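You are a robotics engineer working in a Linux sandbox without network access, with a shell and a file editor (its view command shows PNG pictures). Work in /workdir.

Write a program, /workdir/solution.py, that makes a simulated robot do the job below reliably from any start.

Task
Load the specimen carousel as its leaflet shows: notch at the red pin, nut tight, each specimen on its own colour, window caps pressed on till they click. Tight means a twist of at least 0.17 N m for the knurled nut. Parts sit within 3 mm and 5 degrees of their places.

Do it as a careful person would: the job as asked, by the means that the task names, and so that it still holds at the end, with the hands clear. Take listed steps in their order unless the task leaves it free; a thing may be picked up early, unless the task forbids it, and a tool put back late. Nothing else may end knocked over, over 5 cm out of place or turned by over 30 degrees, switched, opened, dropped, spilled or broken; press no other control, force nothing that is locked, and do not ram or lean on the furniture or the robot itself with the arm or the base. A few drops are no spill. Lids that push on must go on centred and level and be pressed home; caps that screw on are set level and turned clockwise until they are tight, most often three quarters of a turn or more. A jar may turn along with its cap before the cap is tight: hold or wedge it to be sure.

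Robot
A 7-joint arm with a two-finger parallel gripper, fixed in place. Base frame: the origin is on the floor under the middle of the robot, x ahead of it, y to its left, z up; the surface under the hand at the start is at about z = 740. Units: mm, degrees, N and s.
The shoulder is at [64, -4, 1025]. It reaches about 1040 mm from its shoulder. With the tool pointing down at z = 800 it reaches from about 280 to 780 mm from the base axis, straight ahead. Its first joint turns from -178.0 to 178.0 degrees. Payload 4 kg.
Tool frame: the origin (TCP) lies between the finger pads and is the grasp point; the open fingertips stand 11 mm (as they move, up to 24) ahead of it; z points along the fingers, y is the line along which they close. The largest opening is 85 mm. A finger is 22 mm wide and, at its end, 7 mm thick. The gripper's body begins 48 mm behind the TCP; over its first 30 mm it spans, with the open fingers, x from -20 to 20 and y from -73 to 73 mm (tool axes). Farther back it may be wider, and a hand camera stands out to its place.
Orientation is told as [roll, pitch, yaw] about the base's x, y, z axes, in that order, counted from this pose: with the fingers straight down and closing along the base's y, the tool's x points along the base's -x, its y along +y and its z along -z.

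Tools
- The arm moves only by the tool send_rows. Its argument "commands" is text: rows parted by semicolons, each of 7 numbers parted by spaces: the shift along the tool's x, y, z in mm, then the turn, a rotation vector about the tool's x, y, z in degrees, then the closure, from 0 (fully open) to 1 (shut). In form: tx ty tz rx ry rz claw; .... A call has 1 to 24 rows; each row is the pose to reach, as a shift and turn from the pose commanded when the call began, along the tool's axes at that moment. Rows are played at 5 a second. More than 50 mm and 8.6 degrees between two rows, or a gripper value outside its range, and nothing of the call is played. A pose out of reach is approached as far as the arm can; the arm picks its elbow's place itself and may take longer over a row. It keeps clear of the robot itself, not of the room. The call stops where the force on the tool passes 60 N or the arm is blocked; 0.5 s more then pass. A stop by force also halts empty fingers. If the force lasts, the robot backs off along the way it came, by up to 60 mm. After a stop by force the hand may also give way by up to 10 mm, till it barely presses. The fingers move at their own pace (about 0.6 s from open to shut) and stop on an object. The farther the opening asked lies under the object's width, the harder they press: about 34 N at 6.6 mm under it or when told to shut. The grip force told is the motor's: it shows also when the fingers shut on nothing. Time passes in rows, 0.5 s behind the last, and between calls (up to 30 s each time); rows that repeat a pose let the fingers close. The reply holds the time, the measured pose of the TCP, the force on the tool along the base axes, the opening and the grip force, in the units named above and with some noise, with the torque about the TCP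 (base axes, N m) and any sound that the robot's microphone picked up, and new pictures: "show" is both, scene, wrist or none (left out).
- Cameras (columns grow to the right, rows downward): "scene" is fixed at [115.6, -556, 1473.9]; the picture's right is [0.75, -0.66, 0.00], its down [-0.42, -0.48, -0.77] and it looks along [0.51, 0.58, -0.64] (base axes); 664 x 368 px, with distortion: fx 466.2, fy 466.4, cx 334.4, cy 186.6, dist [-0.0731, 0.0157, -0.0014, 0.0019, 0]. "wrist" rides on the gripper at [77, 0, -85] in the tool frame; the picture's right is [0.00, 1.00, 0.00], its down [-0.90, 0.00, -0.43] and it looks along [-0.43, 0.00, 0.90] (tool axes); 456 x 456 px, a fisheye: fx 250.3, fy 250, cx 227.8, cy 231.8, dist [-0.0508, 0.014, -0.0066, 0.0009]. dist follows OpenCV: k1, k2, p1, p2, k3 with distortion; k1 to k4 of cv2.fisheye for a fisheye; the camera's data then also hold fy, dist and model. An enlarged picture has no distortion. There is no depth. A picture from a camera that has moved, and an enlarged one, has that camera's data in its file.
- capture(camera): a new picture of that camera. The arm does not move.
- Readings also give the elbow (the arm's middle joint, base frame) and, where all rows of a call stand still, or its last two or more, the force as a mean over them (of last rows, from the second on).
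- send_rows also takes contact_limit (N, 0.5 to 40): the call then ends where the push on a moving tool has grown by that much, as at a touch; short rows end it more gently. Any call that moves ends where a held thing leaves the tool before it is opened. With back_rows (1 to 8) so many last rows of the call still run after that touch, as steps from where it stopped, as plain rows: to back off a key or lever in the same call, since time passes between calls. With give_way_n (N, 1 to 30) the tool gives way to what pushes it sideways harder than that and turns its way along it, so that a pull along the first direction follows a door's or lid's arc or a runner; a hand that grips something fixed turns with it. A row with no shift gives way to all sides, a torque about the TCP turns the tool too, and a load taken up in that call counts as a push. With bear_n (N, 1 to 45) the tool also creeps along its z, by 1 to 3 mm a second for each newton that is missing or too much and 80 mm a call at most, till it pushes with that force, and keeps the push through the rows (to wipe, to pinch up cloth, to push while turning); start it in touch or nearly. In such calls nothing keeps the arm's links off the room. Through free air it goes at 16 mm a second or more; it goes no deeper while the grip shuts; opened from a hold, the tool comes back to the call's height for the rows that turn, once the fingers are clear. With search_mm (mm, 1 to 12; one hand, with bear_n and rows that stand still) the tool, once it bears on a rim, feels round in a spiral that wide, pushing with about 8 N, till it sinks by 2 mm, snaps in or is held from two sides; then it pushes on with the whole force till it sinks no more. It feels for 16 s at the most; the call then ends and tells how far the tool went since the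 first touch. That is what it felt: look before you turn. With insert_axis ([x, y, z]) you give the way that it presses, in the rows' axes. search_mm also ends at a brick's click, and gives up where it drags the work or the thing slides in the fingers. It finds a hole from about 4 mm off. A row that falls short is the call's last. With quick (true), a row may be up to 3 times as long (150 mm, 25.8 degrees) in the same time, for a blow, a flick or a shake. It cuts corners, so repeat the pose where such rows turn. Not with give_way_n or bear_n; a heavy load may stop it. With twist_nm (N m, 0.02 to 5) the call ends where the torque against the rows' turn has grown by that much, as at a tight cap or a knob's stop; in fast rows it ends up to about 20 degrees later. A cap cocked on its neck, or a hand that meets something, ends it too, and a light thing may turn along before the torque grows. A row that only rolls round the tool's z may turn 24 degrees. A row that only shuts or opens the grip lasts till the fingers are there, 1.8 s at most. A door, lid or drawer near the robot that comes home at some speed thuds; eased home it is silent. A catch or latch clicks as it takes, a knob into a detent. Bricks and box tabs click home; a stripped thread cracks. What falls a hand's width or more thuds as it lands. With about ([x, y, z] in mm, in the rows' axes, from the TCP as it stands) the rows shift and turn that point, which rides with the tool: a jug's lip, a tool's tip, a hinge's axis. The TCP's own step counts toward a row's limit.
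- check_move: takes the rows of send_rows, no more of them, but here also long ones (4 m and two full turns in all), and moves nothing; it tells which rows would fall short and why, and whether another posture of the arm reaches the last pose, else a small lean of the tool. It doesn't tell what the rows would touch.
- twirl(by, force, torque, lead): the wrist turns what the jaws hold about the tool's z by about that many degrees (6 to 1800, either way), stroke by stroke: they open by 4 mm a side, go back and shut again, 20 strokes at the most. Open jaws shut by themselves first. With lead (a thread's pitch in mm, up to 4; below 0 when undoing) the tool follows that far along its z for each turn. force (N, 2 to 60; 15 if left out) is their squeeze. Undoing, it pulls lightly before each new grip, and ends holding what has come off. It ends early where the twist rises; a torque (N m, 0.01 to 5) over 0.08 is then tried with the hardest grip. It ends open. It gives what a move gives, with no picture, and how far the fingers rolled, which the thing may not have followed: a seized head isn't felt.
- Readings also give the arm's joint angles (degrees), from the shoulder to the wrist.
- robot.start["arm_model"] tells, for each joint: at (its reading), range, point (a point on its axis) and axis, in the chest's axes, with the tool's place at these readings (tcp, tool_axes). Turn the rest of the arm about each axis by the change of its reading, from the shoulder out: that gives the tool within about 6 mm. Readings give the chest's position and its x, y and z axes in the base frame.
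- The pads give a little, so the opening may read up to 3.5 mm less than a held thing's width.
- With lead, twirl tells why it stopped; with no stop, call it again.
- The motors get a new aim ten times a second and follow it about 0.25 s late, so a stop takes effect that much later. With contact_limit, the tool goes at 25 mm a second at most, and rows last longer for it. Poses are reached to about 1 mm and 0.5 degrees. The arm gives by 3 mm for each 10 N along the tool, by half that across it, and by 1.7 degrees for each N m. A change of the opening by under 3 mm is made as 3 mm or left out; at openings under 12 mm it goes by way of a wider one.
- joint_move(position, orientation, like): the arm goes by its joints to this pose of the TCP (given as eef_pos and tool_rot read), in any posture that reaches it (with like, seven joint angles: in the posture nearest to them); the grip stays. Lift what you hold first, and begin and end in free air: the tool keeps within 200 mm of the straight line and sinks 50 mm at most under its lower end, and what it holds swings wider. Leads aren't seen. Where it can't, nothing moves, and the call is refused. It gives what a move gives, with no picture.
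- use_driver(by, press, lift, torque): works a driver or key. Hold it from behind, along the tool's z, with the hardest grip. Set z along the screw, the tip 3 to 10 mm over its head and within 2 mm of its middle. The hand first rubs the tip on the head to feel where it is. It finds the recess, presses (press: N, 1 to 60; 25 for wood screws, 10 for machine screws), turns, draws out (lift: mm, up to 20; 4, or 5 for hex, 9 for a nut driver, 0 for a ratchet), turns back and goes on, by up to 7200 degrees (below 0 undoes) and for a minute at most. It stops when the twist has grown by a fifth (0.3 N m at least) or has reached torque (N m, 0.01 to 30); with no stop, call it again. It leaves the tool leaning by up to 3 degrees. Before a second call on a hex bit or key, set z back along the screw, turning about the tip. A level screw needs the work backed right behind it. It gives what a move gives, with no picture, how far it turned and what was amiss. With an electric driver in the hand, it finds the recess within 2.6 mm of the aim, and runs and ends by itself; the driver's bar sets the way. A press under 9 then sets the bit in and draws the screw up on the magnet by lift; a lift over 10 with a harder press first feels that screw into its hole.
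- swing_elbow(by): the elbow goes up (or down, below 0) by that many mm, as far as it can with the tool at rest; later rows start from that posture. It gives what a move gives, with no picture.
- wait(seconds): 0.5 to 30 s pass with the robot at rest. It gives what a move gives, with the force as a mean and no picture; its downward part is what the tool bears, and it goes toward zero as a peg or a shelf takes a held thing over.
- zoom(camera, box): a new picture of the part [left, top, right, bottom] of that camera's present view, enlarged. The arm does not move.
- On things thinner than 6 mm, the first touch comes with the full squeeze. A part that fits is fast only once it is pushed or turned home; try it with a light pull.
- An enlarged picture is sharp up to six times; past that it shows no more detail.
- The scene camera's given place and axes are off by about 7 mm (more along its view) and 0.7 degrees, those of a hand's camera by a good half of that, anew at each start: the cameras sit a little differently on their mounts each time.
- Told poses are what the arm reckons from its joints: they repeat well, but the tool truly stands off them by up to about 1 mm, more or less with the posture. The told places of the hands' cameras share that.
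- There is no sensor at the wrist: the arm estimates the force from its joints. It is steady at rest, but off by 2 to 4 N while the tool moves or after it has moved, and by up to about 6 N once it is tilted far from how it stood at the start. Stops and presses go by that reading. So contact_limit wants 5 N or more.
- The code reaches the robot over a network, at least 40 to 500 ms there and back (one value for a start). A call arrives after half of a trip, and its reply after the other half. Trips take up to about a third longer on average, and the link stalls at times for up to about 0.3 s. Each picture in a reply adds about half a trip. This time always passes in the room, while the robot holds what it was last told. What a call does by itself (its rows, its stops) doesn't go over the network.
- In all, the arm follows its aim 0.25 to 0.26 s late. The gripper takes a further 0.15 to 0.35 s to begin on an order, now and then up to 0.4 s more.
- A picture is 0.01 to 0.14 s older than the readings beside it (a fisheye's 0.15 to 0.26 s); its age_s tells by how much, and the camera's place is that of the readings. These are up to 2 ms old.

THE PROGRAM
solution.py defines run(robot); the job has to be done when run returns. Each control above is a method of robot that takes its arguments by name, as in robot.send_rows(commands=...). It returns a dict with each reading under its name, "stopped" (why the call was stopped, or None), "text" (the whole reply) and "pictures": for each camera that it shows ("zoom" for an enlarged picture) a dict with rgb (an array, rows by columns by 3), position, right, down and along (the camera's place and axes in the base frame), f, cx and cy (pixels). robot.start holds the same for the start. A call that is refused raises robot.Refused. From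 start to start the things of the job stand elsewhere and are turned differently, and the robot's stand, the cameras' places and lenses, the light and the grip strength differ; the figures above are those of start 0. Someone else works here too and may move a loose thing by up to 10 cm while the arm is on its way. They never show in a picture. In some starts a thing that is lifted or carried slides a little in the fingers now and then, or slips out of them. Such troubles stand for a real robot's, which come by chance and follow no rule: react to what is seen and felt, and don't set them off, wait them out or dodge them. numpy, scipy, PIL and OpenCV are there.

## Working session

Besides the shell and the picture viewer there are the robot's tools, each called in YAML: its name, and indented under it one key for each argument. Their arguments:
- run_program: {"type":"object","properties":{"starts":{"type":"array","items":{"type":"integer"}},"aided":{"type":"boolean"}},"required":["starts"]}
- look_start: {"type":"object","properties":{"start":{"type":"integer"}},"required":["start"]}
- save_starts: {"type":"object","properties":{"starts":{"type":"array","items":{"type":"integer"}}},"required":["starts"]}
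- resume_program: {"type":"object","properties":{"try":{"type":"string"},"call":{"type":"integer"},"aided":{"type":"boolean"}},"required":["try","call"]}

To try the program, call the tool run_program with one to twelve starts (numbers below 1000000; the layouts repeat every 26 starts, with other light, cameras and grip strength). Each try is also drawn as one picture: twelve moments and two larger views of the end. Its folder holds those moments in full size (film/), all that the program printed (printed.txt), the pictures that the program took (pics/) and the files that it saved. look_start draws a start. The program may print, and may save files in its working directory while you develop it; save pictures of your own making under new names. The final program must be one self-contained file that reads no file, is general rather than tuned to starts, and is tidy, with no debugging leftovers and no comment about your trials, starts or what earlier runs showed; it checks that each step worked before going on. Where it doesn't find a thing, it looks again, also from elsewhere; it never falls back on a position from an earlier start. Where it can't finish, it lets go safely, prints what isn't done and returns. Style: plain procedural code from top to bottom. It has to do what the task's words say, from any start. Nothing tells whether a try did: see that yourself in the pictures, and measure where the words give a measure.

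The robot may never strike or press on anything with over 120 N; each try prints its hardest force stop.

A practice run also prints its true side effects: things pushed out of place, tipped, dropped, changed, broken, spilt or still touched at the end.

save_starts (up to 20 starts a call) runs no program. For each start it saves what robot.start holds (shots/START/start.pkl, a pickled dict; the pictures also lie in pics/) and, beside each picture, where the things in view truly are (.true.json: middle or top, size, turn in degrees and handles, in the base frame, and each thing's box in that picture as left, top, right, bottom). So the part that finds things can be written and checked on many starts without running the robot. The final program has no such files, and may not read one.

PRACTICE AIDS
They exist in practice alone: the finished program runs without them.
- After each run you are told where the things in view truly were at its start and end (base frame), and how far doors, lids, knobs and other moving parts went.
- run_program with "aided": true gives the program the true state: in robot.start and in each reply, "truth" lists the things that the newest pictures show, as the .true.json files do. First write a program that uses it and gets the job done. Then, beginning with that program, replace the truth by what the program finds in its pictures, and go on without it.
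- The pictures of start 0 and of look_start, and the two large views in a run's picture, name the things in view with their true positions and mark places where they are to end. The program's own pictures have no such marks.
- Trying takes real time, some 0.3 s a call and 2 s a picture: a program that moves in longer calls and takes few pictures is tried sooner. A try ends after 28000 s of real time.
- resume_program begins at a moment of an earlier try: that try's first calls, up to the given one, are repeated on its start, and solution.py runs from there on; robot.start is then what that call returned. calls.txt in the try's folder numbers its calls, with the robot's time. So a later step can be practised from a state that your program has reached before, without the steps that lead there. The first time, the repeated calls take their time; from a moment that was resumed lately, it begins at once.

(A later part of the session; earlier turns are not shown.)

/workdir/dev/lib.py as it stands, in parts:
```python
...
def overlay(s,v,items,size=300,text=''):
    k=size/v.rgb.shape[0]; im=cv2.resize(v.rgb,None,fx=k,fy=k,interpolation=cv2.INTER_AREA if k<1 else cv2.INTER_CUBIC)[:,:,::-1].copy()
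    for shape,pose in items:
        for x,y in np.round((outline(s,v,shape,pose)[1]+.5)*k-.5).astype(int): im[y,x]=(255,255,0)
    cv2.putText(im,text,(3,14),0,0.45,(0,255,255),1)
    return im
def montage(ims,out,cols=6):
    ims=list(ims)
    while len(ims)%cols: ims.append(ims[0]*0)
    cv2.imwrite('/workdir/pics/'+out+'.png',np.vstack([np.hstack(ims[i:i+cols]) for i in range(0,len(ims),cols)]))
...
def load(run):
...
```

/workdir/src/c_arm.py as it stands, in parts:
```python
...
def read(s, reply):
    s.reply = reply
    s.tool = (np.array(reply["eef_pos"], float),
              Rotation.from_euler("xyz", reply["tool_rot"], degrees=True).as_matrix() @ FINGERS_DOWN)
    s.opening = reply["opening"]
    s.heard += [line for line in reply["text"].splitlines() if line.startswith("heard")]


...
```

```bash
cd /workdir && ls runs/009_start10 && wc -l runs/009_start*/trace.txt && grep -n -A12 "insert" runs/009_start10/trace.txt | sed -n 1,50p | cut -c1-260
```

```text
calls.txt
film
film.png
log.pkl
pics
printed.txt
solution.py
trace.txt
   607 runs/009_start1/trace.txt
   642 runs/009_start10/trace.txt
   663 runs/009_start11/trace.txt
   548 runs/009_start5/trace.txt
  2460 total
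64:  145.1     insert  ([ 497.2 -426.1  780. ] lean 180) goal(final=True entry=31.0 drop=0.0 b[-1.6  0.4 28. ] tilt 0.0@110)
65-  146.9       #87 send_rows {'contact_limit': 7} p [496.7, -426.5, 822.0] F [0.8, 2.2, -1.0] open 21.6 q [-47, 53, -6, 65, 4, 62, -8] stopped in row 23: touch
66:  152.2       #88 send_rows {'bear_n': 14, 'search_mm': 4, 'insert_axis': [0.0052, 0.0105, 0.9999]} p [497.0, -426.2, 815.6] F [1.5, 1.4, 1.2] open 21.6 q [-47, 53, -5, 67, 5, 60, -8] the tool went since the first touch: [0.0, 0.4, -6.3] | stopped in row 8:
67:  155.9     = True (insert) 
68-  155.9   = True (put) 
69-  159.0   confirm  <plate steel 0.11 b[-1.6  0.4 28. ] tilt 0.0@110 err[ 0.2 -1.1  0.5] ttilt 0> seat(plate steel)
70-  165.8     carousel shift [0.18, 0.24, -0.41] yaw -1.50 at [-0.   0.3 27.6] share 6713 0.96
71-  165.8       match 6730 0.96 b[-1.7  0.7 27.5] tilt 0.3@96 [v93 v95 v97]
72-  165.8     looks_home  seat(plate steel) [v93 v95 v97] -> True  
73-  165.8     read_seats  [v93 v95 v97] -> [seat(nut brass) seat(mount red) seat(mount black) seat(mount green) seat(cap brass) seat(cap brass) seat(cap brass) seat(stub purple) seat(stub orange) seat(stub white) seat(stub brown) seat(stub yellow) seat(stub b
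74-  165.8   = True (confirm) 
75-  165.8 = None (carry) 
76-  165.8 plan 7.9 goal(final=False entry=0.0 drop=0 b[ 60. 200.   0.] tilt 0.0@110) pitch 10 inhand [ 0.  -0.  18.7] j [-38.  64.   0.  48.   0.  57.  -3.] [-28.  61.   0.  56.   1.  53.  -3.]
77-  165.8 carry  <nut brass 0.07 b[107.9  83.4   0. ] tilt 0.0@-120 err[ 0.3 -0.1 -0. ] ttilt 0> seat(nut brass) ([-2.5  2.1 29.4] lean 10) ([ 682.1 -328.9  752. ] lean 180) goal(final=False entry=0.0 drop=0 b[ 60. 200.   0.] tilt 0.0@110)
78-  165.8   pick  <nut brass 0.07 b[107.9  83.4   0. ] tilt 0.0@-120 err[ 0.3 -0.1 -0. ] ttilt 0> ([-2.5  2.1 29.4] lean 10)
79-  170.9     match 127 0.92 b[107.9  83.7   0.3] tilt 0.0@-99 [v99]
--
87:  180.6     insert  ([ 682.1 -328.9  752. ] lean 180) goal(final=False entry=0.0 drop=0 b[ 60. 200.   0.] tilt 0.0@110)
88-  182.3       #107 send_rows {'contact_limit': 7} p [678.4, -326.6, 781.9] F [0.0, 1.5, 4.7] open 24.8 q [-31, 60, -7, 60, 9, 49, -8] 
89:  184.7     = True (insert) 
90-  184.7   = True (put) 
91-  187.8   find_again  <nut brass 0.07 b[ 60. 200.   0.] tilt 0.0@110 err[ 0.1 -0.9 -0. ] ttilt 0> [ 682.1 -328.9  760. ]
92-  187.8     inspect  [nut] [ 682.1 -328.9  760. ]
93-  192.6       identify  [nut] [ 682.1 -328.9  760. ] [v112 v114] -> <nut brass 0.16 b[ 59.9 200.6  -0. ] tilt 0.0@99 err[ 0.4 -0.3 -0. ] ttilt 0>  
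94-  192.6     = <nut brass 0.16 b[ 59.9 200.6  -0. ] tilt 0.0@99 err[ 0.4 -0.3 -0. ] ttilt 0> (inspect) 
95-  192.6   = None (find_again) 
96-  192.6 = None (carry) 
97-  192.6 plan 1.1 goal(final=True entry=3.0 drop=0.0 b[-1.7  0.7 55.6] tilt 0.0@98) pitch 0 inhand [ 0.   0.  16.7] j [-28.  71.   0.  32.   0.  77.  -2.] [-44.  52.   0.  65.   0.  63.  -2.]
98-  192.6 carry  <nut brass 0.16 b[ 59.9 200.6  -0. ] tilt 0.0@99 err[ 0.4 -0.3 -0. ] ttilt 0> seat(nut brass) ([ 0.   0.  27.7] lean 0) ([ 497.4 -425.9  807.6] lean 180) goal(final=True entry=3.0 drop=0.0 b[-1.7  0.7 55.6] tilt 0.0@98)
99-  192.6   pick  <nut brass 0.16 b[ 59.9 200.6  -0. ] tilt 0.0@99 err[ 0.4 -0.3 -0. ] ttilt 0> ([ 0.   0.  27.7] lean 0)
100-  195.1     match 124 0.92 b[ 60.2 200.7   0.1] tilt 0.0@81 [v116]
101-  195.1     #117 send_rows {'contact_limit': 10} p [682.7, -328.5, 791.5] F [-0.1, 0.9, -0.1] open 34.4 q [-29, 71, -6, 31, 5, 78, -4] 
--
109:  205.4     insert  ([ 497.5 -425.7  808. ] lean 180) goal(final=True entry=3.0 drop=0.0 b[-1.7  0.7 55.6] tilt 0.0@98)
110-  207.1       #124 send_rows {'contact_limit': 7} p [497.4, -426.6, 834.6] F [1.2, 1.9, 1.1] open 24.8 q [-47, 53, -5, 64, 4, 65, -5] 
111:  209.9     = True (insert) 
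112-  209.9   = True (put) 
113-  209.9   tighten 
114-  209.9     #126 twirl {'by': 1800, 'force': 15, 'torque': 0.25, 'lead': 1.0} p [497.1, -425.9, 831.7] F [2.9, 0.6, -1.5] open 37.2 q [-25, 57, 44, 66, -38, 72, -160] fingers rolled: 900.0 | strokes: 6
115-  272.3     #127 twirl {'by': 1800, 'force': 15, 'torque': 0.25, 'lead': 1.0} p [496.5, -426.5, 829.9] F [1.6, 2.8, 1.2] open 36.3 q [-25, 58, 46, 66, -40, 72, -159] fingers rolled: 900.0 | strokes: 6
116-  344.9     #128 twirl {'by': 1800, 'force': 15, 'torque': 0.25, 'lead': 1.0} p [496.8, -426.2, 828.2] F [1.0, 1.5, 0.1] open 36.3 q [-41, 53, 9, 64, -8, 64, -8] fingers rolled: 361.0 | strokes: 5 | stopped: the twist at the wrist rose to the torque asked 
117-  394.1     #129 twirl {'by': 1800, 'force': 15, 'torque': 0.25, 'lead': 1.0} p [496.8, -426.1, 828.2] F [3.0, 1.8, -0.2] open 36.3 q [-40, 53, 9, 64, -8, 64, -10] fingers rolled: 1.0 | strokes: 2 | stopped: the twist at the wrist rose to the torque asked 
118-  405.7   = True (tighten) 
119-  408.6   confirm  <nut brass 0.16 b[-1.7  0.7 55.6] tilt 0.0@98 err[0.4 0.1 6.6] ttilt 0> seat(nut brass)
120-  410.3       #133 joint_move  p [357.0, -285.4, 1040.2] F [1.4, 1.6, 0.7] open 29.2 q [-40, 8, 5, 100, 0, 62, -1] 
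121-  413.9     swing_to  ([ 356.9 -285.9 1040. ] lean 10) -> True  
122-  421.3     carousel shift [0.27, -0.24, 0.18] yaw -0.04 at [ 0.2  0.5 28.2] share 6826 0.96
123-  421.3       match 416 0.97 b[-1.7  0.6 48.8] tilt 0.2@-36 [v135 v137 v139]
--
139:  436.1     insert  ([ 536.4 -416.5  784.4] lean 180) goal(final=True entry=5.5 drop=0.0 b[19.5 35.1 33.2] tilt 0.0@109)
```

```bash
cd /workdir && sed -n 1,140p runs/009_start11/trace.txt | cut -c1-250
```

```text
    0.0 find_stand 
    1.3     #3 joint_move  p [465.6, 70.1, 1039.9] F [0.4, -0.7, 0.5] open 85.3 q [15, 8, 4, 100, 2, 62, -13] 
    9.2   swing_to  ([ 465.1   70.2 1040. ] lean 10) -> True  
    9.2   survey  [[-130 0] [-130 250] [70 250] [70 0] [70 -250] [-130 -250]]
   26.9   = [v5 v7 v9 v11 v13 v15] (survey) 
   41.1   match 1888 0.94 b[-1.5  0.6  0. ] tilt 0.0@8 [v17 v19 v21]
   41.1 = [v5 v7 v9 v11 v13 v15] (find_stand) 3cpu
   41.1 take_stock  [v5 v7 v9 v11 v13 v15]
   41.1   find_spots  [v5 v7 v9 v11 v13 v15] [] -> [[57.88 [706.3 264.9 758. ]] [18.37 [767.3 -48.5 758. ]] [17.97 [ 730.8 -258.6  758. ]] [17.51 [ 715.2 -135.8  758. ]] [13.91 [578.6 303.3 758. ]] [13.87 [577.4 173.6 758. ]] [13.10 [722.1 153.3 758.
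   41.1   inspect  [plate] [706.3 264.9 761. ]
   51.4     identify  [plate] [706.3 264.9 761. ] [v23 v25] -> <plate steel 0.09 b[ 50.1 215.5   0. ] tilt 0.0@-125 err[ 0.3 -0.8  0.5] ttilt 0>  
   51.4   = <plate steel 0.09 b[ 50.1 215.5   0. ] tilt 0.0@-125 err[ 0.3 -0.8  0.5] ttilt 0> (inspect) 
   51.4   inspect  [nut mount cap stub] [578.6 303.3 761. ]
   60.3     identify  [nut mount cap stub] [578.6 303.3 761. ] [v27 v29] -> <mount red 0.24 b[-76.7 255.1  -0. ] tilt 0.0@-106 err[ 0.6 -1.  -0. ] ttilt 0>  
   60.3   = <mount red 0.24 b[-76.7 255.1  -0. ] tilt 0.0@-106 err[ 0.6 -1.  -0. ] ttilt 0> (inspect) 
   60.3   inspect  [nut mount cap stub] [578.1 237.8 761. ]
   67.4     identify  [nut mount cap stub] [578.1 237.8 761. ] [v31 v33] -> <mount black 0.10 b[-76.6 190.   -0. ] tilt 0.0@84 err[ 0.6 -1.1 -0. ] ttilt 0>  
   67.4   = <mount black 0.10 b[-76.6 190.   -0. ] tilt 0.0@84 err[ 0.6 -1.1 -0. ] ttilt 0> (inspect) 
   67.4   inspect  [nut mount cap stub] [577.4 173.6 761. ]
   74.4     identify  [nut mount cap stub] [577.4 173.6 761. ] [v35 v37] -> <mount green 0.20 b[-76.8 125.3  -0. ] tilt 0.0@-168 err[ 0.3 -0.8 -0. ] ttilt 0>  
   74.4   = <mount green 0.20 b[-76.8 125.3  -0. ] tilt 0.0@-168 err[ 0.3 -0.8 -0. ] ttilt 0> (inspect) 
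   74.4   inspect  [nut cap stub] [722.1 153.3 761. ]
   81.8     identify  [nut cap stub] [722.1 153.3 761. ] [v39 v41] -> <nut brass 0.18 b[ 67.9 100.5   0. ] tilt 0.0@-150 err[-0.1 -0.8 -0. ] ttilt 0>  
   81.8   = <nut brass 0.18 b[ 67.9 100.5   0. ] tilt 0.0@-150 err[-0.1 -0.8 -0. ] ttilt 0> (inspect) 
   81.8   inspect  [cap stub] [821.   94.1 761. ]
   89.3     identify  [cap stub] [821.   94.1 761. ] [v43 v45] -> <stub brown 0.15 b[165.9  46.  -12. ] tilt 0.0@96 err[-0.2 -0.6  0. ] ttilt 0>  
   89.3   = <stub brown 0.15 b[165.9  46.  -12. ] tilt 0.0@96 err[-0.2 -0.6  0. ] ttilt 0> (inspect) 
   89.3   inspect  [cap stub] [824.4  34.7 761. ]
   96.3     identify  [cap stub] [824.4  34.7 761. ] [v47 v49] -> <stub blue 0.14 b[170.3 -13.4 -12. ] tilt 0.0@56 err[0.1 0.1 0. ] ttilt 0>  
   96.3   = <stub blue 0.14 b[170.3 -13.4 -12. ] tilt 0.0@56 err[0.1 0.1 0. ] ttilt 0> (inspect) 
   96.3   inspect  [cap stub] [767.3 -48.5 761. ]
  103.4     identify  [cap stub] [767.3 -48.5 761. ] [v51 v53] -> <cap brass 0.27 b[113.5 -96.   -0. ] tilt 0.0@-76 err[ 0.1 -0.4  0. ] ttilt 0>  
  103.4   = <cap brass 0.27 b[113.5 -96.   -0. ] tilt 0.0@-76 err[ 0.1 -0.4  0. ] ttilt 0> (inspect) 
  103.4   inspect  [cap stub] [ 715.2 -135.8  761. ]
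  111.1     identify  [cap stub] [ 715.2 -135.8  761. ] [v55 v57] -> <cap brass 0.22 b[  60.7 -185.2    0. ] tilt 0.0@26 err[ 0.2 -0.5  0. ] ttilt 0>  
  111.1   = <cap brass 0.22 b[  60.7 -185.2    0. ] tilt 0.0@26 err[ 0.2 -0.5  0. ] ttilt 0> (inspect) 
  111.1   inspect  [cap stub] [ 485.  -136.5  761. ]
  118.8     identify  [cap stub] [ 485.  -136.5  761. ] [v59 v61] -> <stub orange 0.19 b[-169.7 -184.5  -12. ] tilt 0.0@-140 err[-0.2 -0.4  0. ] ttilt 0>  
  118.8   = <stub orange 0.19 b[-169.7 -184.5  -12. ] tilt 0.0@-140 err[-0.2 -0.4  0. ] ttilt 0> (inspect) 
  118.8   inspect  [cap stub] [ 593.9 -181.9  761. ]
  126.5     identify  [cap stub] [ 593.9 -181.9  761. ] [v63 v65] -> <stub yellow 0.19 b[ -62.4 -230.1    0. ] tilt 0.0@155 err[-0.  -0.2  0. ] ttilt 0>  
  126.5   = <stub yellow 0.19 b[ -62.4 -230.1    0. ] tilt 0.0@155 err[-0.  -0.2  0. ] ttilt 0> (inspect) 
  126.5   inspect  [cap stub] [ 540.3 -238.7  761. ]
  134.1     identify  [cap stub] [ 540.3 -238.7  761. ] [v67 v69] -> <stub purple 0.12 b[-114.3 -285.3    0. ] tilt 0.0@114 err[-0.  -0.3  0. ] ttilt 0>  
  134.1   = <stub purple 0.12 b[-114.3 -285.3    0. ] tilt 0.0@114 err[-0.  -0.3  0. ] ttilt 0> (inspect) 
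  134.1   inspect  [cap stub] [ 730.8 -258.6  761. ]
  142.9     identify  [cap stub] [ 730.8 -258.6  761. ] [v71 v73] -> <cap brass 0.16 b[  76.9 -304.1    0. ] tilt 0.0@-43 err[ 0.2 -0.5  0. ] ttilt 0>  
  142.9   = <cap brass 0.16 b[  76.9 -304.1    0. ] tilt 0.0@-43 err[ 0.2 -0.5  0. ] ttilt 0> (inspect) 
  142.9   inspect  [stub] [ 591.3 -263.   761. ]
  151.6     identify  [stub] [ 591.3 -263.   761. ] [v75 v77] -> <stub white 0.06 b[ -65.2 -308.2   -0. ] tilt 0.0@144 err[ 0.1 -0.3  0. ] ttilt 0>  
  151.6   = <stub white 0.06 b[ -65.2 -308.2   -0. ] tilt 0.0@144 err[ 0.1 -0.3  0. ] ttilt 0> (inspect) 
  151.6 = None (take_stock) 15cpu
  151.6 plan 2.2 goal(final=True entry=31.0 drop=0.0 b[-1.5  0.6 28. ] tilt 0.0@8) pitch 0 inhand [ 0.   0.  20.8] j [22. 69.  0. 36. -0. 75.  3.] [ 5. 51.  0. 71.  0. 58. -5.]
  151.6 carry  <plate steel 0.09 b[ 50.1 215.5   0. ] tilt 0.0@-125 err[ 0.3 -0.8  0.5] ttilt 0> seat(plate steel) ([ 0.   0.  35.8] lean 0) ([652.3  49.4 780. ] lean 180) goal(final=True entry=31.0 drop=0.0 b[-1.5  0.6 28. ] tilt 0.0@8)
  151.6   pick  <plate steel 0.09 b[ 50.1 215.5   0. ] tilt 0.0@-125 err[ 0.3 -0.8  0.5] ttilt 0> ([ 0.   0.  35.8] lean 0)
  157.6     match 1917 0.95 b[ 49.7 215.5  -0.1] tilt 0.0@-139 [v79]
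  157.6     #80 send_rows {'contact_limit': 10} p [704.4, 263.7, 799.5] F [1.0, -1.7, 0.3] open 31.6 q [20, 69, -9, 34, 9, 77, 0] 
  160.2     #81 send_rows {'contact_limit': 8} p [703.4, 264.3, 787.1] F [1.4, -2.0, 1.0] open 31.6 q [20, 69, -9, 36, 9, 76, -1] 
  165.5   = True (pick) 
  165.5   put  ([652.3  49.4 780. ] lean 180) goal(final=True entry=31.0 drop=0.0 b[-1.5  0.6 28. ] tilt 0.0@8)
  169.1     measure_hold 
  169.1     = v85 (measure_hold) 
  169.1     hold shift [0.18, 0.48, 0.07] turn [ 0.   0.1 -0.1] share 0.81  err[-0.3 -0.3 -0.2] ttilt 0
  169.1     insert  ([652.3  49.4 780. ] lean 180) goal(final=True entry=31.0 drop=0.0 b[-1.5  0.6 28. ] tilt 0.0@8)
  171.2       #87 send_rows {'contact_limit': 7} p [651.7, 49.9, 815.1] F [2.3, -1.4, 0.6] open 21.3 q [1, 51, -7, 71, 6, 58, -9] 
  176.8       #88 send_rows {'contact_limit': 7} p [651.7, 49.9, 815.0] F [1.8, -1.6, 2.5] open 21.3 q [1, 51, -7, 71, 6, 58, -9] 
  179.0     = True (insert) 
  179.0   = True (put) 
  182.4   confirm  <plate steel 0.09 b[-1.5  0.6 28. ] tilt 0.0@8 err[ 0.3 -0.6  0.5] ttilt 0> seat(plate steel)
  190.6     carousel shift [0.39, -0.1, 0.08] yaw -0.01 at [ 0.4 -0.1 28.1] share 6656 0.95
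  190.6       match 6668 0.95 b[-1.1  0.5 28.1] tilt 0.3@142 [v93 v95 v97]
  190.6     looks_home  seat(plate steel) [v93 v95 v97] -> True  
  190.6     read_seats  [v93 v95 v97] -> [seat(nut brass) seat(mount red) seat(mount black) seat(mount green) seat(cap brass) seat(cap brass) seat(cap brass) seat(stub purple) seat(stub orange) seat(stub white) seat(stub brown) seat(stub yellow) seat
  190.6   = True (confirm) 
  190.6 = None (carry) 
  190.6 plan 0.7 goal(final=True entry=3.0 drop=0.0 b[-1.1  0.5 56.1] tilt 0.0@134) pitch 0 inhand [ 0.   0.  16.7] j [ 13.  66.   0.  45.  -0.  70. -53.] [ 5. 49.  0. 70.  0. 61.  0.]
  190.6 carry  <nut brass 0.18 b[ 67.9 100.5   0. ] tilt 0.0@-150 err[-0.1 -0.8 -0. ] ttilt 0> seat(nut brass) ([ 0.   0.  27.7] lean 0) ([652.7  49.3 808.1] lean 180) goal(final=True entry=3.0 drop=0.0 b[-1.1  0.5 56.1] tilt 0.0@134)
  190.6   pick  <nut brass 0.18 b[ 67.9 100.5   0. ] tilt 0.0@-150 err[-0.1 -0.8 -0. ] ttilt 0> ([ 0.   0.  27.7] lean 0)
  194.6     match 123 0.91 b[ 68.4 100.7   0.1] tilt 0.0@-130 [v99]
  194.6     #100 send_rows {'contact_limit': 10} p [722.8, 149.5, 791.4] F [0.1, -0.5, 1.7] open 33.5 q [14, 65, 4, 44, -4, 71, -51] 
  197.1     #101 send_rows {'contact_limit': 8} p [721.9, 149.3, 778.8] F [0.5, -1.4, 2.1] open 33.5 q [14, 66, 4, 44, -4, 70, -51] 
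  202.4   = True (pick) 
  202.4   put  ([652.7  49.3 808.1] lean 180) goal(final=True entry=3.0 drop=0.0 b[-1.1  0.5 56.1] tilt 0.0@134)
  206.0     measure_hold 
  206.0     = v105 (measure_hold) 
  206.0     hold shift [-1.14, 0.18, 0.55] turn [-0.   1.3 -0. ] share 0.97  err[-0.3  0.  -0.6] ttilt 0
  206.0     carousel shift [-0.01, 0.17, -0.0] yaw -0.00 at [ 0.4  0.1 28.1] share 962 0.94
  206.0     insert  ([652.7  49.5 808.1] lean 180) goal(final=True entry=3.0 drop=0.0 b[-1.1  0.5 56.1] tilt 0.0@134)
  208.1       #107 send_rows {'contact_limit': 7} p [654.0, 49.9, 837.3] F [0.6, -0.9, 1.0] open 24.8 q [1, 51, -7, 67, 6, 63, -4] stopped in row 6: touch
  210.3       #108 send_rows {'bear_n': 14, 'search_mm': 4, 'insert_axis': [0.0175, 0.0, 0.9998]} p [653.0, 49.9, 833.2] F [-0.1, -4.1, 1.0] open 24.0 q [1, 50, -7, 69, 6, 61, -3] the tool went since the first touch: [-1.3, 0.0, -4.2] | stopped in ro
  221.9     = False (insert) 
  225.0     measure_hold 
  225.0     = v112 (measure_hold) 
  225.0     hold shift [-1.34, 0.15, -1.27] turn [ 0.  -0.5  0. ] share 0.96  err[-1.   0.1 -0.5] ttilt 1
  225.0     carousel shift [-0.8, -0.14, 0.2] yaw 0.00 at [-0.4 -0.1 28.3] share 954 0.94
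  225.0     insert  ([651.9  49.3 808.3] lean 180) goal(final=True entry=3.0 drop=0.0 b[-1.1  0.5 56.1] tilt 0.0@134)
  227.1       #114 send_rows {'contact_limit': 7} p [654.5, 50.2, 836.5] F [-1.3, -0.4, 4.1] open 24.0 q [1, 50, -7, 68, 6, 62, -4] 
  230.3       #116 send_rows {'bear_n': 14, 'search_mm': 4, 'insert_axis': [0.0052, -0.0035, 1.0]} p [653.3, 49.2, 831.9] F [9.6, 0.1, 5.2] open 24.0 q [1, 50, -7, 69, 6, 61, -3] the tool went since the first touch: [-0.5, -0.8, -3.9]
  248.9     = True (insert) 
  248.9   = True (put) 
  248.9   tighten 
  248.9     #118 twirl {'by': 1800, 'force': 15, 'torque': 0.25, 'lead': 1.0} p [652.0, 49.2, 830.3] F [1.7, -2.0, -1.3] open 35.9 q [24, 55, 41, 69, -35, 69, -167] fingers rolled: 910.0 | strokes: 6
  313.0     #119 twirl {'by': 1800, 'force': 15, 'torque': 0.25, 'lead': 1.0} p [652.4, 49.2, 829.0] F [0.2, -0.8, -0.9] open 35.9 q [23, 55, 40, 69, -34, 69, -158] fingers rolled: 890.0 | strokes: 6
  385.4     #120 twirl {'by': 1800, 'force': 15, 'torque': 0.25, 'lead': 1.0} p [652.2, 49.2, 828.2] F [0.4, -1.6, -0.4] open 35.9 q [5, 51, 1, 68, -1, 63, -13] fingers rolled: 361.0 | strokes: 5 | stopped: the twist at the wrist rose to the torque a
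  434.8     #121 twirl {'by': 1800, 'force': 15, 'torque': 0.25, 'lead': 1.0} p [652.0, 49.2, 828.1] F [1.1, -2.6, 0.6] open 35.9 q [5, 51, 2, 68, -2, 63, -16] fingers rolled: 2.0 | strokes: 2 | stopped: the twist at the wrist rose to the torque aske
  446.6   = True (tighten) 
  449.9   confirm  <nut brass 0.18 b[-1.1  0.5 56.1] tilt 0.0@134 err[0.7 0.3 7.1] ttilt 0> seat(nut brass)
  451.9       #125 joint_move  p [453.4, 49.0, 1040.6] F [1.7, 0.1, -0.9] open 29.2 q [6, 6, -2, 102, 2, 62, -9] 
  455.7     swing_to  ([ 453.8   49.2 1040. ] lean 10) -> True  
  464.1     carousel shift [0.28, -0.61, 0.03] yaw 0.04 at [-0.1 -0.7 28.3] share 6786 0.95
  464.1       match 415 0.97 b[-2.3 -0.  48.9] tilt 0.9@2 [v127 v129 v131]
  464.1     looks_home  seat(nut brass) [v127 v129 v131] -> True  
  464.1   = True (confirm) 
  464.1 = None (carry) 
  464.1 plan 2.7 goal(final=True entry=5.5 drop=0.0 b[18.3 34.6 33.3] tilt 0.0@156) pitch 0 inhand [ 0.   0.  23.6] j [30. 54.  0. 70. -0. 56. -0.] [ 8. 54.  0. 64.  0. 62. -3.]
  464.1 carry  <mount red 0.24 b[-76.7 255.1  -0. ] tilt 0.0@-106 err[ 0.6 -1.  -0. ] ttilt 0> seat(mount red) ([ 0.   0.  32.6] lean 0) ([672.2  83.4 785.3] lean 180) goal(final=True entry=5.5 drop=0.0 b[18.3 34.6 33.3] tilt 0.0@156)
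  464.1   pick  <mount red 0.24 b[-76.7 255.1  -0. ] tilt 0.0@-106 err[ 0.6 -1.  -0. ] ttilt 0> ([ 0.   0.  32.6] lean 0)
  468.8     match 123 0.98 b[-76.9 255.4  -0.1] tilt 0.0@-99 [v133]
  468.8     #134 send_rows {'contact_limit': 10} p [577.6, 305.1, 796.9] F [-1.3, -0.8, 1.1] open 35.6 q [27, 54, -6, 70, 6, 57, -4] 
  471.3     #135 send_rows {'contact_limit': 8} p [577.0, 304.3, 783.7] F [1.3, -0.3, 1.1] open 35.6 q [27, 54, -6, 70, 6, 56, -4] 
  476.6   = True (pick) 
  476.6   put  ([672.2  83.4 785.3] lean 180) goal(final=True entry=5.5 drop=0.0 b[18.3 34.6 33.3] tilt 0.0@156)
  480.3     measure_hold 
  480.3     = v139 (measure_hold) 
  480.3     hold shift [-0.53, 0.14, 1.05] turn [-0.  -0.5 -0. ] share 0.98  err[-0.5 -0.8 -1.2] ttilt 0
  480.3     carousel shift [-0.45, 0.04, -0.51] yaw -0.08 at [-0.6 -0.6 27.8] share 884 0.94
  480.3     insert  ([671.8  83.4 784.8] lean 180) goal(final=True entry=5.5 drop=0.0 b[18.3 34.6 33.3] tilt 0.0@156)
  482.4       #141 send_rows {'contact_limit': 7} p [671.9, 83.7, 817.1] F [-0.2, -0.8, 3.8] open 24.8 q [7, 54, -1, 65, 1, 61, -3] 
  486.0     = True (insert) 
  486.0   = True (put) 
  489.4   confirm  <mount red 0.24 b[18.3 34.6 33.3] tilt 0.0@156 err[ 0.2 -0.6  0.3] ttilt 0> seat(mount red)
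  491.9     carousel shift [0.22, 0.09, -0.12] yaw -0.02 at [-0.4 -0.6 27.7] share 1264 0.92
  491.9       match 90 0.96 b[19.4 34.5 33.2] tilt 1.1@167 [v146]
  491.9     looks_home  seat(mount red) [v146] -> True  
  491.9   = True (confirm) 
  491.9 = None (carry) 
  491.9 plan 2.7 goal(final=True entry=5.5 drop=0.0 b[ 18.2 -34.6  32.7] tilt 0.0@156) pitch 0 inhand [ 0.   0.  23.6] j [19. 48.  0. 84.  0. 48.  1.] [ 1. 53.  0. 66.  0. 61. -6.]
  491.9 carry  <mount green 0.20 b[-76.8 125.3  -0. ] tilt 0.0@-168 err[ 0.3 -0.8 -0. ] ttilt 0> seat(mount green) ([ 0.   0.  32.6] lean 0) ([671.9  14.2 784.7] lean 180) goal(final=True entry=5.5 drop=0.0 b[ 18.2 -34.6  32.7] tilt 0.0@156)
  491.9   pick  <mount green 0.20 b[-76.8 125.3  -0. ] tilt 0.0@-168 err[ 0.3 -0.8 -0. ] ttilt 0> ([ 0.   0.  32.6] lean 0)
  496.1     match 124 0.99 b[-76.8 125.4  -0. ] tilt 0.0@-174 [v148]
```

```bash
cd /workdir && for r in 1 5 10 11; do echo == $r; grep -E "hold shift" runs/009_start$r/trace.txt | awk '{$2="";$3=""; print}' | cut -c1-110; done; grep -h "left the tool" runs/009_start*/trace.txt | cut -c1-200 | head -0; for r in 1 5 10 11; do tail -2 runs/009_start$r/printed.txt | cut -c1-900; done
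```

```text
== 1
181.1   [-0.05, 0.09, -0.23] turn [ 0. 0.2 -0.1] share 0.79 err[-0. -0.1 0. ] ttilt 0
213.2   [-0.89, -0.38, 0.88] turn [-0. 0.5 0. ] share 0.96 err[-0.6 0.4 -0.3] ttilt 1
443.3   [-0.8, 0.16, 1.29] turn [-0. 3.9 0.1] share 0.97 err[-1. -0.4 -0.9] ttilt 1
467.2   [-0.49, -0.11, 1.23] turn [-0. -0.7 -0. ] share 0.97 err[-0.9 0.3 -1.1] ttilt 0
484.8   [-0.4, -0.02, 0.28] turn [-0. 3.3 0. ] share 0.97 err[-1.3 0.4 -2.1] ttilt 1
509.6   [-0.91, 0.05, 0.98] turn [-0. 4. 0.1] share 0.96 err[-1.3 -0.1 -1.5] ttilt 0
533.6   [-1.28, -0.67, 0.63] turn [-0. -1.4 -0.4] share 0.92 err[-0. 0.7 0.2] ttilt 0
571.5   [-0.81, 0.27, -0.04] turn [-0. -1.5 -0.2] share 0.92 err[-0.2 -0.4 0.5] ttilt 0
608.8   [-0.36, -0.27, -0.14] turn [-0. -0.6 -0.2] share 0.95 err[-0.4 -0. 0.5] ttilt 0
646.2   [-0.81, 0.58, -0.4] turn [0. 0.3 0. ] share 0.90 err[0.1 0.3 0.6] ttilt 2
711.9   [-0.09, -0.09, -0.41] turn [-0. 0.4 0. ] share 0.94 err[-0.4 0.2 0.5] ttilt 1
738.8   [-0.14, 0.05, 0.75] turn [ 0. -1. 0.] share 0.93 err[-0.8 0. -1.1] ttilt 0
764.4   [0.06, -0.46, 0.5] turn [-0. -0.1 -0. ] share 0.96 err[-0.4 1. -0.4] ttilt 1
782.9   [-0.58, -0.07, 0.12] turn [ 0. -0.7 -0. ] share 0.95 err[ 0. 1.7 -0.1] ttilt 1
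807.3   [-0.29, -0.22, 0.69] turn [-0. -0.9 -0. ] share 0.93 err[-0.9 0. -0.9] ttilt 1
818.3   [-0.13, 0.02, 0.56] turn [ 0. -0.7 -0. ] share 0.93 err[-1.1 0.8 -1. ] ttilt 0
930.5   [-0.1, -0.05, 0.36] turn [0. 0.3 0.4] share 0.79 err[-0.9 0.3 -0.3] ttilt 90
995.1   [-0.22, -0.29, 0.56] turn [-0. -0.2 0.9] share 0.96 err[-0.3 0.6 0.8] ttilt 0
1006.2   [-0.34, 0.09, 0.34] turn [-0. -0.1 0.5] share 0.97 err[ 0. 0.4 -0.2] ttilt 0
1029.9   [-0.62, 0.13, 0.07] turn [ 0. -0.7 0. ] share 0.95 err[-0.3 -0.2 -0.4] ttilt 0
== 5
130.5   [0.26, 1.06, -0.25] turn [ 0. -0.1 -0.4] share 0.80 err[-0.1 -0.9 -0.2] ttilt 1
159.1   [-0.96, 0.99, 0.98] turn [ 0. 0.2 -0. ] share 0.95 err[-0.4 -1.1 -1.1] ttilt 2
386.2   [-0.47, 0.69, 0.72] turn [ 0. -0.4 0. ] share 0.98 err[ 0.4 -1. -1.1] ttilt 0
404.3   [-0.13, 0.02, 0.07] turn [ 0. -1.8 0.1] share 0.98 err[ 0.5 -0.9 -1.5] ttilt 1
425.4   [-0.46, 0.35, 0.66] turn [ 0. -0.2 0. ] share 0.97 err[ 0.6 -0.3 -0.9] ttilt 0
447.0   [-0.88, 0.75, 0.85] turn [-0. 4.4 0.1] share 0.96 err[-0.5 -0.9 -1.6] ttilt 1
473.9   [-0.14, 0.55, 0.93] turn [-0. -1.7 -0.4] share 0.93 err[ 0.2 -0.3 -0.2] ttilt 1
535.5   [-0.77, 0.98, 0.54] turn [-0. -0.2 0.4] share 0.95 err[ 0.5 -0.5 -1. ] ttilt 0
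578.2   [-1.19, 0.42, 0.15] turn [ 0. -0.2 -0.7] share 0.94 err[ 1. -0.7 -0.7] ttilt 1
613.0   [-0.84, 0.77, 0.45] turn [ 0. -0.4 -0. ] share 0.93 err[-0.4 -0.4 -0.3] ttilt 1
637.5   [-1.19, 0.63, 0.16] turn [-0. -0.3 -0. ] share 0.91 err[ 0.7 -1.4 -0.5] ttilt 0
659.9   [0.16, 0.97, 0.43] turn [ 0. 0.5 -0. ] share 0.86 err[ 0.1 -1. -0.4] ttilt 4
681.9   [-1.02, 0.49, 0.06] turn [ 0. -0.4 0. ] share 0.88 err[ 0.4 -0.9 -0.6] ttilt 0
705.5   [-0.05, 0.85, 0.99] turn [ 0. -0.3 0. ] share 0.92 err[-0.1 -0.3 -0.9] ttilt 0
727.1   [-0.86, 0.94, 0.46] turn [ 0. -0.4 0. ] share 0.89 err[ 0.2 -1.4 -0.5] ttilt 2
== 10
145.1   [-0.87, -0.66, 0.26] turn [0. 0.4 0.1] share 0.83 err[ 0.9 -0.1 -0.6] ttilt 1
180.6   [-0.15, -0.36, 0.17] turn [ 0. -2. -0.3] share 0.97 err[0. 0.3 0.5] ttilt 0
205.4   [-0.88, -0.63, 0.7] turn [-0. 1. 0.] share 0.97 err[ 0.6 0.5 -0.4] ttilt 0
436.1   [-0.72, -0.31, 0.9] turn [-0. 4. -0.] share 0.98 err[ 0.1 -0.2 -1.5] ttilt 1
460.0   [-1.0, -0.66, 0.75] turn [-0. -0.2 -0. ] share 0.98 err[ 0.5 -0.2 -1.2] ttilt 0
477.4   [-0.26, 0.21, -0.02] turn [-0. -1.5 -0.1] share 0.98 err[ 0.1 0.7 -0.8] ttilt 2
502.5   [-0.68, -0.44, 0.78] turn [ 0. 4.4 -0. ] share 0.97 err[-0.2 0.8 -0.8] ttilt 0
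535.8   [-0.68, 0.59, -0.4] turn [-0. -1.1 -0. ] share 0.92 err[-0.1 -0.1 0.7] ttilt 0
582.6   [-0.7, -0.62, 0.96] turn [ 0. -0.6 -0.6] share 0.95 err[ 0.2 0.4 -0.5] ttilt 1
628.6   [-0.53, 0.52, -0.11] turn [ 0. -1.5 0.3] share 0.93 err[ 0.4 -0.7 -0.3] ttilt 1
663.1   [-0.87, -0.96, 0.26] turn [-0. 0.1 0. ] share 0.95 err[ 0.9 0.3 -0.5] ttilt 2
681.0   [-0.51, 0.22, -0.79] turn [-0. -0.8 -0. ] share 0.95 err[ 0.5 0.9 -1. ] ttilt 2
707.0   [0.03, 0.33, 0.27] turn [-0. -0.4 -0. ] share 0.98 err[ 0.1 0.3 -0.1] ttilt 3
732.2   [0.16, -0.41, -0.32] turn [-0. 0.6 0. ] share 0.96 err[ 0.4 -0.4 0.3] ttilt 1
757.9   [-0.26, 0.43, 0.42] turn [-0. -0.6 0.2] share 0.96 err[ 0.3 -0.9 -0.7] ttilt 0
784.5   [0.21, -1.01, 0.8] turn [-0. 0.1 0. ] share 0.97 err[ 1.6 1.2 -0.8] ttilt 2
808.0   [-0.78, -0.88, 0.48] turn [-0. -0.5 0.5] share 0.92 err[ 1.7 0.6 -0.5] ttilt 1
== 11
169.1   [0.18, 0.48, 0.07] turn [ 0. 0.1 -0.1] share 0.81 err[-0.3 -0.3 -0.2] ttilt 0
206.0   [-1.14, 0.18, 0.55] turn [-0. 1.3 -0. ] share 0.97 err[-0.3 0. -0.6] ttilt 0
225.0   [-1.34, 0.15, -1.27] turn [ 0. -0.5 0. ] share 0.96 err[-1. 0.1 -0.5] ttilt 1
480.3   [-0.53, 0.14, 1.05] turn [-0. -0.5 -0. ] share 0.98 err[-0.5 -0.8 -1.2] ttilt 0
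507.3   [-0.47, 0.35, 0.99] turn [ 0. -0.6 0. ] share 0.97 err[ 0. 0.1 -0.7] ttilt 0
534.8   [-1.07, 0.41, 0.52] turn [0. 3.9 0. ] share 0.96 err[-1.1 -0.3 -0.5] ttilt 1
583.6   [-0.23, -0.32, 0.02] turn [-0. -1.3 -0.3] share 0.93 err[ 0.3 0.5 -0.6] ttilt 0
626.8   [-1.11, 0.74, -0.51] turn [-0. -1.5 -0. ] share 0.94 err[ 0.5 -0.4 0.4] ttilt 0
684.4   [-0.97, 0.51, 0.15] turn [ 0. -1.3 0.1] share 0.95 err[ 0.7 -0.3 0.5] ttilt 0
737.5   [-0.69, -0.25, 0.31] turn [-0. -0.2 -0. ] share 0.94 err[-0.6 1. -1.2] ttilt 2
765.8   [-1.2, 0.33, -0.04] turn [ 0. 0.4 -0. ] share 0.95 err[-0.3 -1.7 -0.3] ttilt 1
794.5   [-0.7, 0.38, -0.52] turn [ 0. 0.4 -0. ] share 0.92 err[-0.2 -0.3 -0.2] ttilt 2
822.0   [-0.86, 0.43, 0.36] turn [-0. -0.4 0.4] share 0.94 err[ 0.4 -1. -0.7] ttilt 1
849.6   [-0.49, -0.32, 0.66] turn [-0. -0.9 -0. ] share 0.95 err[-0.3 1.2 -0.7] ttilt 1
877.7   [-0.61, 0.24, 0.89] turn [-0. -0.2 0.6] share 0.95 err[-0.7 -0.8 -1. ] ttilt 2
Not done: a mount is not in its seat, and the steps after it are left out
t=1281 480:search(mount); 481:insert(mount); 555:stopped in row 5: the held thing left the tool; the commanded pose is ; 587:search(cap); 624:search(cap); 678:stopped in row 20: the held thing left the tool; the commanded pose is; 678:put(stub); 681:set_aside(); 696:find_again(stub); 778:search(stub); 779:insert(stub); 814:search(stub); 815:insert(stub); 866:stopped in row 4: the held thing left the tool; the commanded pose is ; 866:pick(stub); 869:set_aside(); 887:find_again(stub); 951:find_again(stub); 1002:search(stub); 1003:insert(stub); 1048:looks_home(mount); 1140:find_again(mount)
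Not done: a mount is not in its seat, and the steps after it are left out
t=999 400:search(mount); 401:insert(mount); 456:looks_home(mount); 456:confirm(mount mount); 459:find_again(mount); 496:search(cap); 512:stopped in row 5: the held thing left the tool; the commanded pose is ; 514:looks_home(cap); 514:confirm(cap cap); 519:find_again(cap); 550:search(cap); 561:stopped in row 4: the held thing left the tool; the commanded pose is ; 593:search(cap); 742:looks_home(mount); 909:find_again(mount)
Not done: a mount is not in its seat, and the steps after it are left out
t=1255 155:search(plate); 193:find_again(nut); 473:search(mount); 474:insert(mount); 512:looks_home(mount); 512:confirm(mount mount); 517:find_again(mount); 551:search(cap); 599:search(cap); 612:stopped in row 4: the held thing left the tool; the commanded pose is ; 641:search(cap); 676:search(stub); 678:insert(stub); 827:looks_home(mount); 1008:find_again(mount)
Not done: a mount is not in its seat, and the steps after it are left out
t=1498 221:search(nut); 222:insert(nut); 248:search(nut); 558:stopped in row 4: the held thing left the tool; the commanded pose is ; 558:pick(cap); 562:set_aside(); 568:find_again(cap); 608:stopped in row 5: the held thing left the tool; the commanded pose is ; 651:search(cap); 701:search(cap); 718:stopped in row 4: the held thing left the tool; the commanded pose is ; 898:looks_home(mount); 1214:find_again(mount)
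```

```bash
cd /workdir && grep -h "search_mm" runs/009_start*/trace.txt | sed -e 's/send_rows.*} p/p/' -e 's/q \[[^]]*\]//' | cut -c1-330; echo; grep -h "carousel shift" runs/009_start{5,11}/trace.txt | cut -c1-100 | awk '{$2="";$3="";print}' | head -70
```

```text
  471.1       #172 p [670.7, 14.6, 818.0] F [-1.3, -1.7, 0.6] open 24.3  the tool went since the first touch: [-2.5, -1.1, 0.1] | stopped in row 8: it sank and bears again, or is held from two sides; the commanded pose is now the measured one
  578.0       #229 p [612.5, 51.0, 817.2] F [-1.4, 1.6, 0.6] open 33.3  the tool went since the first touch: [-0.9, -0.3, -1.4] | heard: snap | stopped in row 8: it sank and bears again, or is held from two sides; the commanded pose is now the measured one
  615.0       #245 p [667.9, 16.6, 817.5] F [-0.9, -1.9, 2.1] open 34.5  the tool went since the first touch: [-0.9, 0.1, -1.7] | heard: snap | stopped in row 8: it sank and bears again, or is held from two sides; the commanded pose is now the measured one
  769.6       #323 p [616.8, 16.0, 821.6] F [-0.7, 0.4, 0.9] open 12.9  the tool went since the first touch: [-1.4, -0.6, 0.0] | stopped in row 8: it sank and bears again, or is held from two sides; the commanded pose is now the measured one
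  811.0       #344 p [639.7, 3.4, 821.0] F [-2.8, 0.3, 1.1] open 12.3  the tool went since the first touch: [-0.6, -0.4, -6.9] | stopped in row 8: it sank and bears again, or is held from two sides; the commanded pose is now the measured one
  998.8       #403 p [580.4, -120.4, 781.6] F [-3.2, -2.2, 1.3] open 12.3  the tool went since the first touch: [-0.6, 0.3, -7.7] | stopped in row 8: it sank and bears again, or is held from two sides; the commanded pose is now the measured one
  152.2       #88 p [497.0, -426.2, 815.6] F [1.5, 1.4, 1.2] open 21.6  the tool went since the first touch: [0.0, 0.4, -6.3] | stopped in row 8: it sank and bears again, or is held from two sides; the commanded pose is now the measured one
  463.8       #165 p [484.2, -464.4, 817.7] F [1.1, 1.9, 0.8] open 24.8  the tool went since the first touch: [-2.1, 0.4, -0.2] | stopped in row 8: it sank and bears again, or is held from two sides; the commanded pose is now the measured one
  541.7       #208 p [531.4, -418.6, 819.8] F [1.0, 2.0, 1.3] open 33.2  the tool went since the first touch: [-1.6, 0.5, -0.1] | stopped in row 8: it sank and bears again, or is held from two sides; the commanded pose is now the measured one
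  589.2       #229 p [463.8, -391.9, 818.3] F [0.7, 2.8, 0.6] open 33.2  the tool went since the first touch: [-2.8, 2.4, -0.7] | stopped in row 8: it sank and bears again, or is held from two sides; the commanded pose is now the measured one
  634.6       #249 p [485.8, -464.4, 816.9] F [0.9, 0.8, 0.6] open 33.2  the tool went since the first touch: [1.0, 0.2, -1.4] | heard: snap | stopped in row 8: it sank and bears again, or is held from two sides; the commanded pose is now the measured one
  666.9       #265 p [531.7, -448.4, 818.9] F [-0.9, 1.6, -0.1] open 12.8  the tool went since the first touch: [-2.1, 0.9, -1.5] | stopped in row 8: it sank and bears again, or is held from two sides; the commanded pose is now the measured one
  210.3       #108 p [653.0, 49.9, 833.2] F [-0.1, -4.1, 1.0] open 24.0  the tool went since the first touch: [-1.3, 0.0, -4.2] | stopped in row 8: it sank and bears again, or is held from two sides; the commanded pose is now the measured one
  230.3       #116 p [653.3, 49.2, 831.9] F [9.6, 0.1, 5.2] open 24.0  the tool went since the first touch: [-0.5, -0.8, -3.9]
  633.2       #218 p [613.0, 50.8, 818.6] F [0.4, -2.9, 7.3] open 33.2  the tool went since the first touch: [-0.4, 0.6, -0.2]
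  691.8       #239 p [671.3, 14.2, 818.6] F [1.3, -0.1, 1.1] open 34.3  the tool went since the first touch: [-1.5, -0.6, -0.3] | stopped in row 8: it sank and bears again, or is held from two sides; the commanded pose is now the measured one
  389.7       #133 p [671.3, 33.8, 817.6] F [0.4, 1.5, 2.8] open 24.8  the tool went since the first touch: [-2.3, -0.8, -4.8] | stopped in row 8: it sank and bears again, or is held from two sides; the commanded pose is now the measured one
  479.3       #191 p [672.2, 35.7, 817.9] F [0.2, -2.3, 11.0] open 34.6  the tool went since the first touch: [-0.8, 1.2, -0.2]
  541.3       #218 p [609.5, -1.1, 819.6] F [1.1, 2.5, 2.5] open 34.6  the tool went since the first touch: [-1.4, -0.9, 0.0] | stopped in row 8: it sank and bears again, or is held from two sides; the commanded pose is now the measured one
  584.0       #239 p [671.5, -39.3, 817.5] F [2.1, 2.1, -0.5] open 34.6  the tool went since the first touch: [-1.6, -0.9, -2.0] | heard: snap | stopped in row 8: it sank and bears again, or is held from two sides; the commanded pose is now the measured one

147.4   [0.35, 0.07, -0.54] yaw 0.03 at [ 0.3 0.1 27.5] share 6693 0.96
159.1   [-0.12, -0.2, 0.25] yaw -0.06 at [ 0.2 -0.1 27.7] share 982 0.96
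373.0   [0.56, 0.42, 0.36] yaw 0.02 at [ 0.8 0.3 28.1] share 6843 0.96
386.2   [-0.17, -0.21, 0.19] yaw -0.12 at [ 0.6 0.1 28.3] share 1009 0.89
404.3   [-1.07, -0.28, -1.0] yaw 0.10 at [-0.4 -0.2 27.3] share 1012 0.89
412.8   [0.2, -0.07, 0.59] yaw -0.01 at [-0.2 -0.3 27.9] share 1322 0.95
425.4   [-0.25, 0.38, -0.14] yaw 0.25 at [-0.5 0.1 27.7] share 848 0.94
433.8   [0.12, -0.51, -0.06] yaw -0.03 at [-0.4 -0.4 27.7] share 1210 0.92
447.0   [-0.08, 0.34, 0.21] yaw -0.03 at [-0.5 -0.1 27.9] share 637 0.94
455.6   [-0.03, -0.04, -0.16] yaw 0.01 at [-0.5 -0.1 27.7] share 850 0.94
461.0   [0.19, -0.39, 0.28] yaw 0.02 at [-0.3 -0.5 28. ] share 875 0.92
473.9   [-0.22, 0.55, -0.29] yaw -0.03 at [-0.5 0.1 27.7] share 638 0.96
513.5   [0.97, -0.04, 0.23] yaw 0.36 at [ 0.5 0. 27.9] share 1603 0.94
520.8   [-0.21, -0.05, -0.28] yaw -0.07 at [ 0.2 -0. 27.6] share 1244 0.94
535.5   [-0.06, 0.45, 0.11] yaw 0.14 at [ 0.2 0.4 27.8] share 753 0.96
563.1   [-0.11, -0.4, -0.21] yaw 0.13 at [ 0.1 0. 27.5] share 849 0.94
578.2   [0.45, -0.15, 0.34] yaw 0.01 at [ 0.5 -0.1 27.9] share 654 0.96
598.4   [-0.27, -0.31, 0.36] yaw -0.47 at [ 0.3 -0.4 28.2] share 898 0.94
613.0   [-0.79, 0.4, -1.04] yaw -0.01 at [-0.5 -0. 27.2] share 801 0.89
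622.0   [0.0, 0.08, 0.05] yaw 0.01 at [-0.5 0.1 27.2] share 1217 0.94
637.5   [0.59, -0.64, 0.65] yaw -0.16 at [ 0.1 -0.6 27.9] share 728 0.89
645.9   [-0.17, 0.02, -0.46] yaw 0.10 at [-0.1 -0.6 27.4] share 1209 0.93
659.9   [-0.1, 0.62, 0.28] yaw 0.08 at [-0.2 0.1 27.7] share 561 0.94
668.7   [-0.2, -0.29, -0.13] yaw -0.08 at [-0.4 -0.2 27.6] share 875 0.95
681.9   [0.45, -0.36, -0.07] yaw 0.03 at [ 0. -0.6 27.5] share 677 0.88
690.9   [0.05, -0.1, -0.3] yaw 0.02 at [ 0.1 -0.7 27.2] share 1075 0.94
705.5   [-0.52, 0.7, -0.01] yaw 0.03 at [-0.4 0. 27.2] share 723 0.88
714.6   [-0.07, 0.02, -0.29] yaw -0.00 at [-0.5 0. 26.9] share 1118 0.95
727.1   [0.01, -0.32, 0.53] yaw -0.09 at [-0.5 -0.3 27.4] share 600 0.95
736.0   [0.18, -0.03, 0.13] yaw 0.09 at [-0.3 -0.3 27.6] share 964 0.96
742.0   [0.48, -0.03, 0.18] yaw -0.04 at [ 0.2 -0.4 27.8] share 7070 0.97
190.6   [0.39, -0.1, 0.08] yaw -0.01 at [ 0.4 -0.1 28.1] share 6656 0.95
206.0   [-0.01, 0.17, -0.0] yaw -0.00 at [ 0.4 0.1 28.1] share 962 0.94
225.0   [-0.8, -0.14, 0.2] yaw 0.00 at [-0.4 -0.1 28.3] share 954 0.94
464.1   [0.28, -0.61, 0.03] yaw 0.04 at [-0.1 -0.7 28.3] share 6786 0.95
480.3   [-0.45, 0.04, -0.51] yaw -0.08 at [-0.6 -0.6 27.8] share 884 0.94
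491.9   [0.22, 0.09, -0.12] yaw -0.02 at [-0.4 -0.6 27.7] share 1264 0.92
507.3   [-0.13, 0.15, -0.28] yaw 0.20 at [-0.5 -0.4 27.4] share 887 0.94
518.5   [0.06, -0.12, 0.4] yaw 0.03 at [-0.4 -0.5 27.8] share 1224 0.91
534.8   [-0.16, -0.26, 0.46] yaw -0.09 at [-0.6 -0.8 28.3] share 640 0.93
545.6   [0.16, 0.2, -0.05] yaw -0.02 at [-0.4 -0.6 28.2] share 833 0.92
583.6   [0.48, 0.24, 0.12] yaw -0.08 at [ 0. -0.3 28.3] share 662 0.92
609.8   [0.14, -0.59, -0.6] yaw 0.01 at [ 0.2 -0.9 27.7] share 1609 0.93
626.8   [0.01, -0.06, 0.11] yaw -0.04 at [ 0.2 -1. 27.8] share 639 0.92
667.9   [-0.29, 0.55, -0.23] yaw 0.25 at [-0.1 -0.4 27.6] share 859 0.93
684.4   [0.36, -0.35, 0.4] yaw 0.06 at [ 0.3 -0.8 28. ] share 667 0.95
720.1   [-0.34, 0.44, -0.26] yaw -0.33 at [-0.1 -0.3 27.8] share 1486 0.95
737.5   [-0.4, 0.39, -0.38] yaw 0.07 at [-0.5 0.1 27.4] share 865 0.87
748.0   [0.02, -0.13, 0.35] yaw -0.11 at [-0.4 -0.1 27.7] share 1186 0.92
765.8   [0.3, -1.19, 0.04] yaw -0.02 at [-0.1 -1.3 27.8] share 797 0.93
777.3   [-0.13, 0.06, -0.44] yaw 0.08 at [-0.3 -1.2 27.3] share 1238 0.93
794.5   [-0.27, 0.75, 0.33] yaw 0.16 at [-0.5 -0.5 27.6] share 618 0.94
806.0   [0.16, 0.04, 0.14] yaw -0.13 at [-0.4 -0.4 27.8] share 898 0.94
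822.0   [0.11, -0.88, -0.37] yaw -0.08 at [-0.3 -1.3 27.4] share 769 0.91
833.3   [0.2, 0.16, -0.03] yaw 0.06 at [-0.1 -1.1 27.4] share 1108 0.93
849.6   [0.01, 1.42, 0.11] yaw -0.11 at [-0.1 0.3 27.5] share 787 0.93
860.9   [-0.15, -0.08, -0.26] yaw 0.14 at [-0.2 0.2 27.2] share 1158 0.96
877.7   [-0.14, -0.61, -0.14] yaw -0.08 at [-0.3 -0.4 27.1] share 649 0.95
889.3   [-0.15, 0.12, 0.64] yaw 0.02 at [-0.5 -0.3 27.7] share 970 0.96
897.6   [0.41, -0.41, 0.29] yaw 0.03 at [-0.1 -0.7 28. ] share 7030 0.97
```

```bash
cd /workdir && cat > dev/v4.py <<'E'
exec(open('/workdir/dev/lib.py').read())
import re
ims=[]
for r in (1,5,10,11):
    s=load(f'009_start{r}')
    tr=open(f'/workdir/runs/009_start{r}/trace.txt').read()
    ns=re.findall(r'looks_home  seat\((?:plate steel|mount red)\) \[v(\d+) v(\d+) v(\d+)\]',tr)
    for n in (ns[0][0],ns[-1][0],ns[-1][1],ns[-1][2]):
        ims.append(overlay(s,s.views[int(n)],[],330,f'{r}:{n}'))
montage(ims,'car',4)
E
python dev/v4.py
```

```text
(no output)
```

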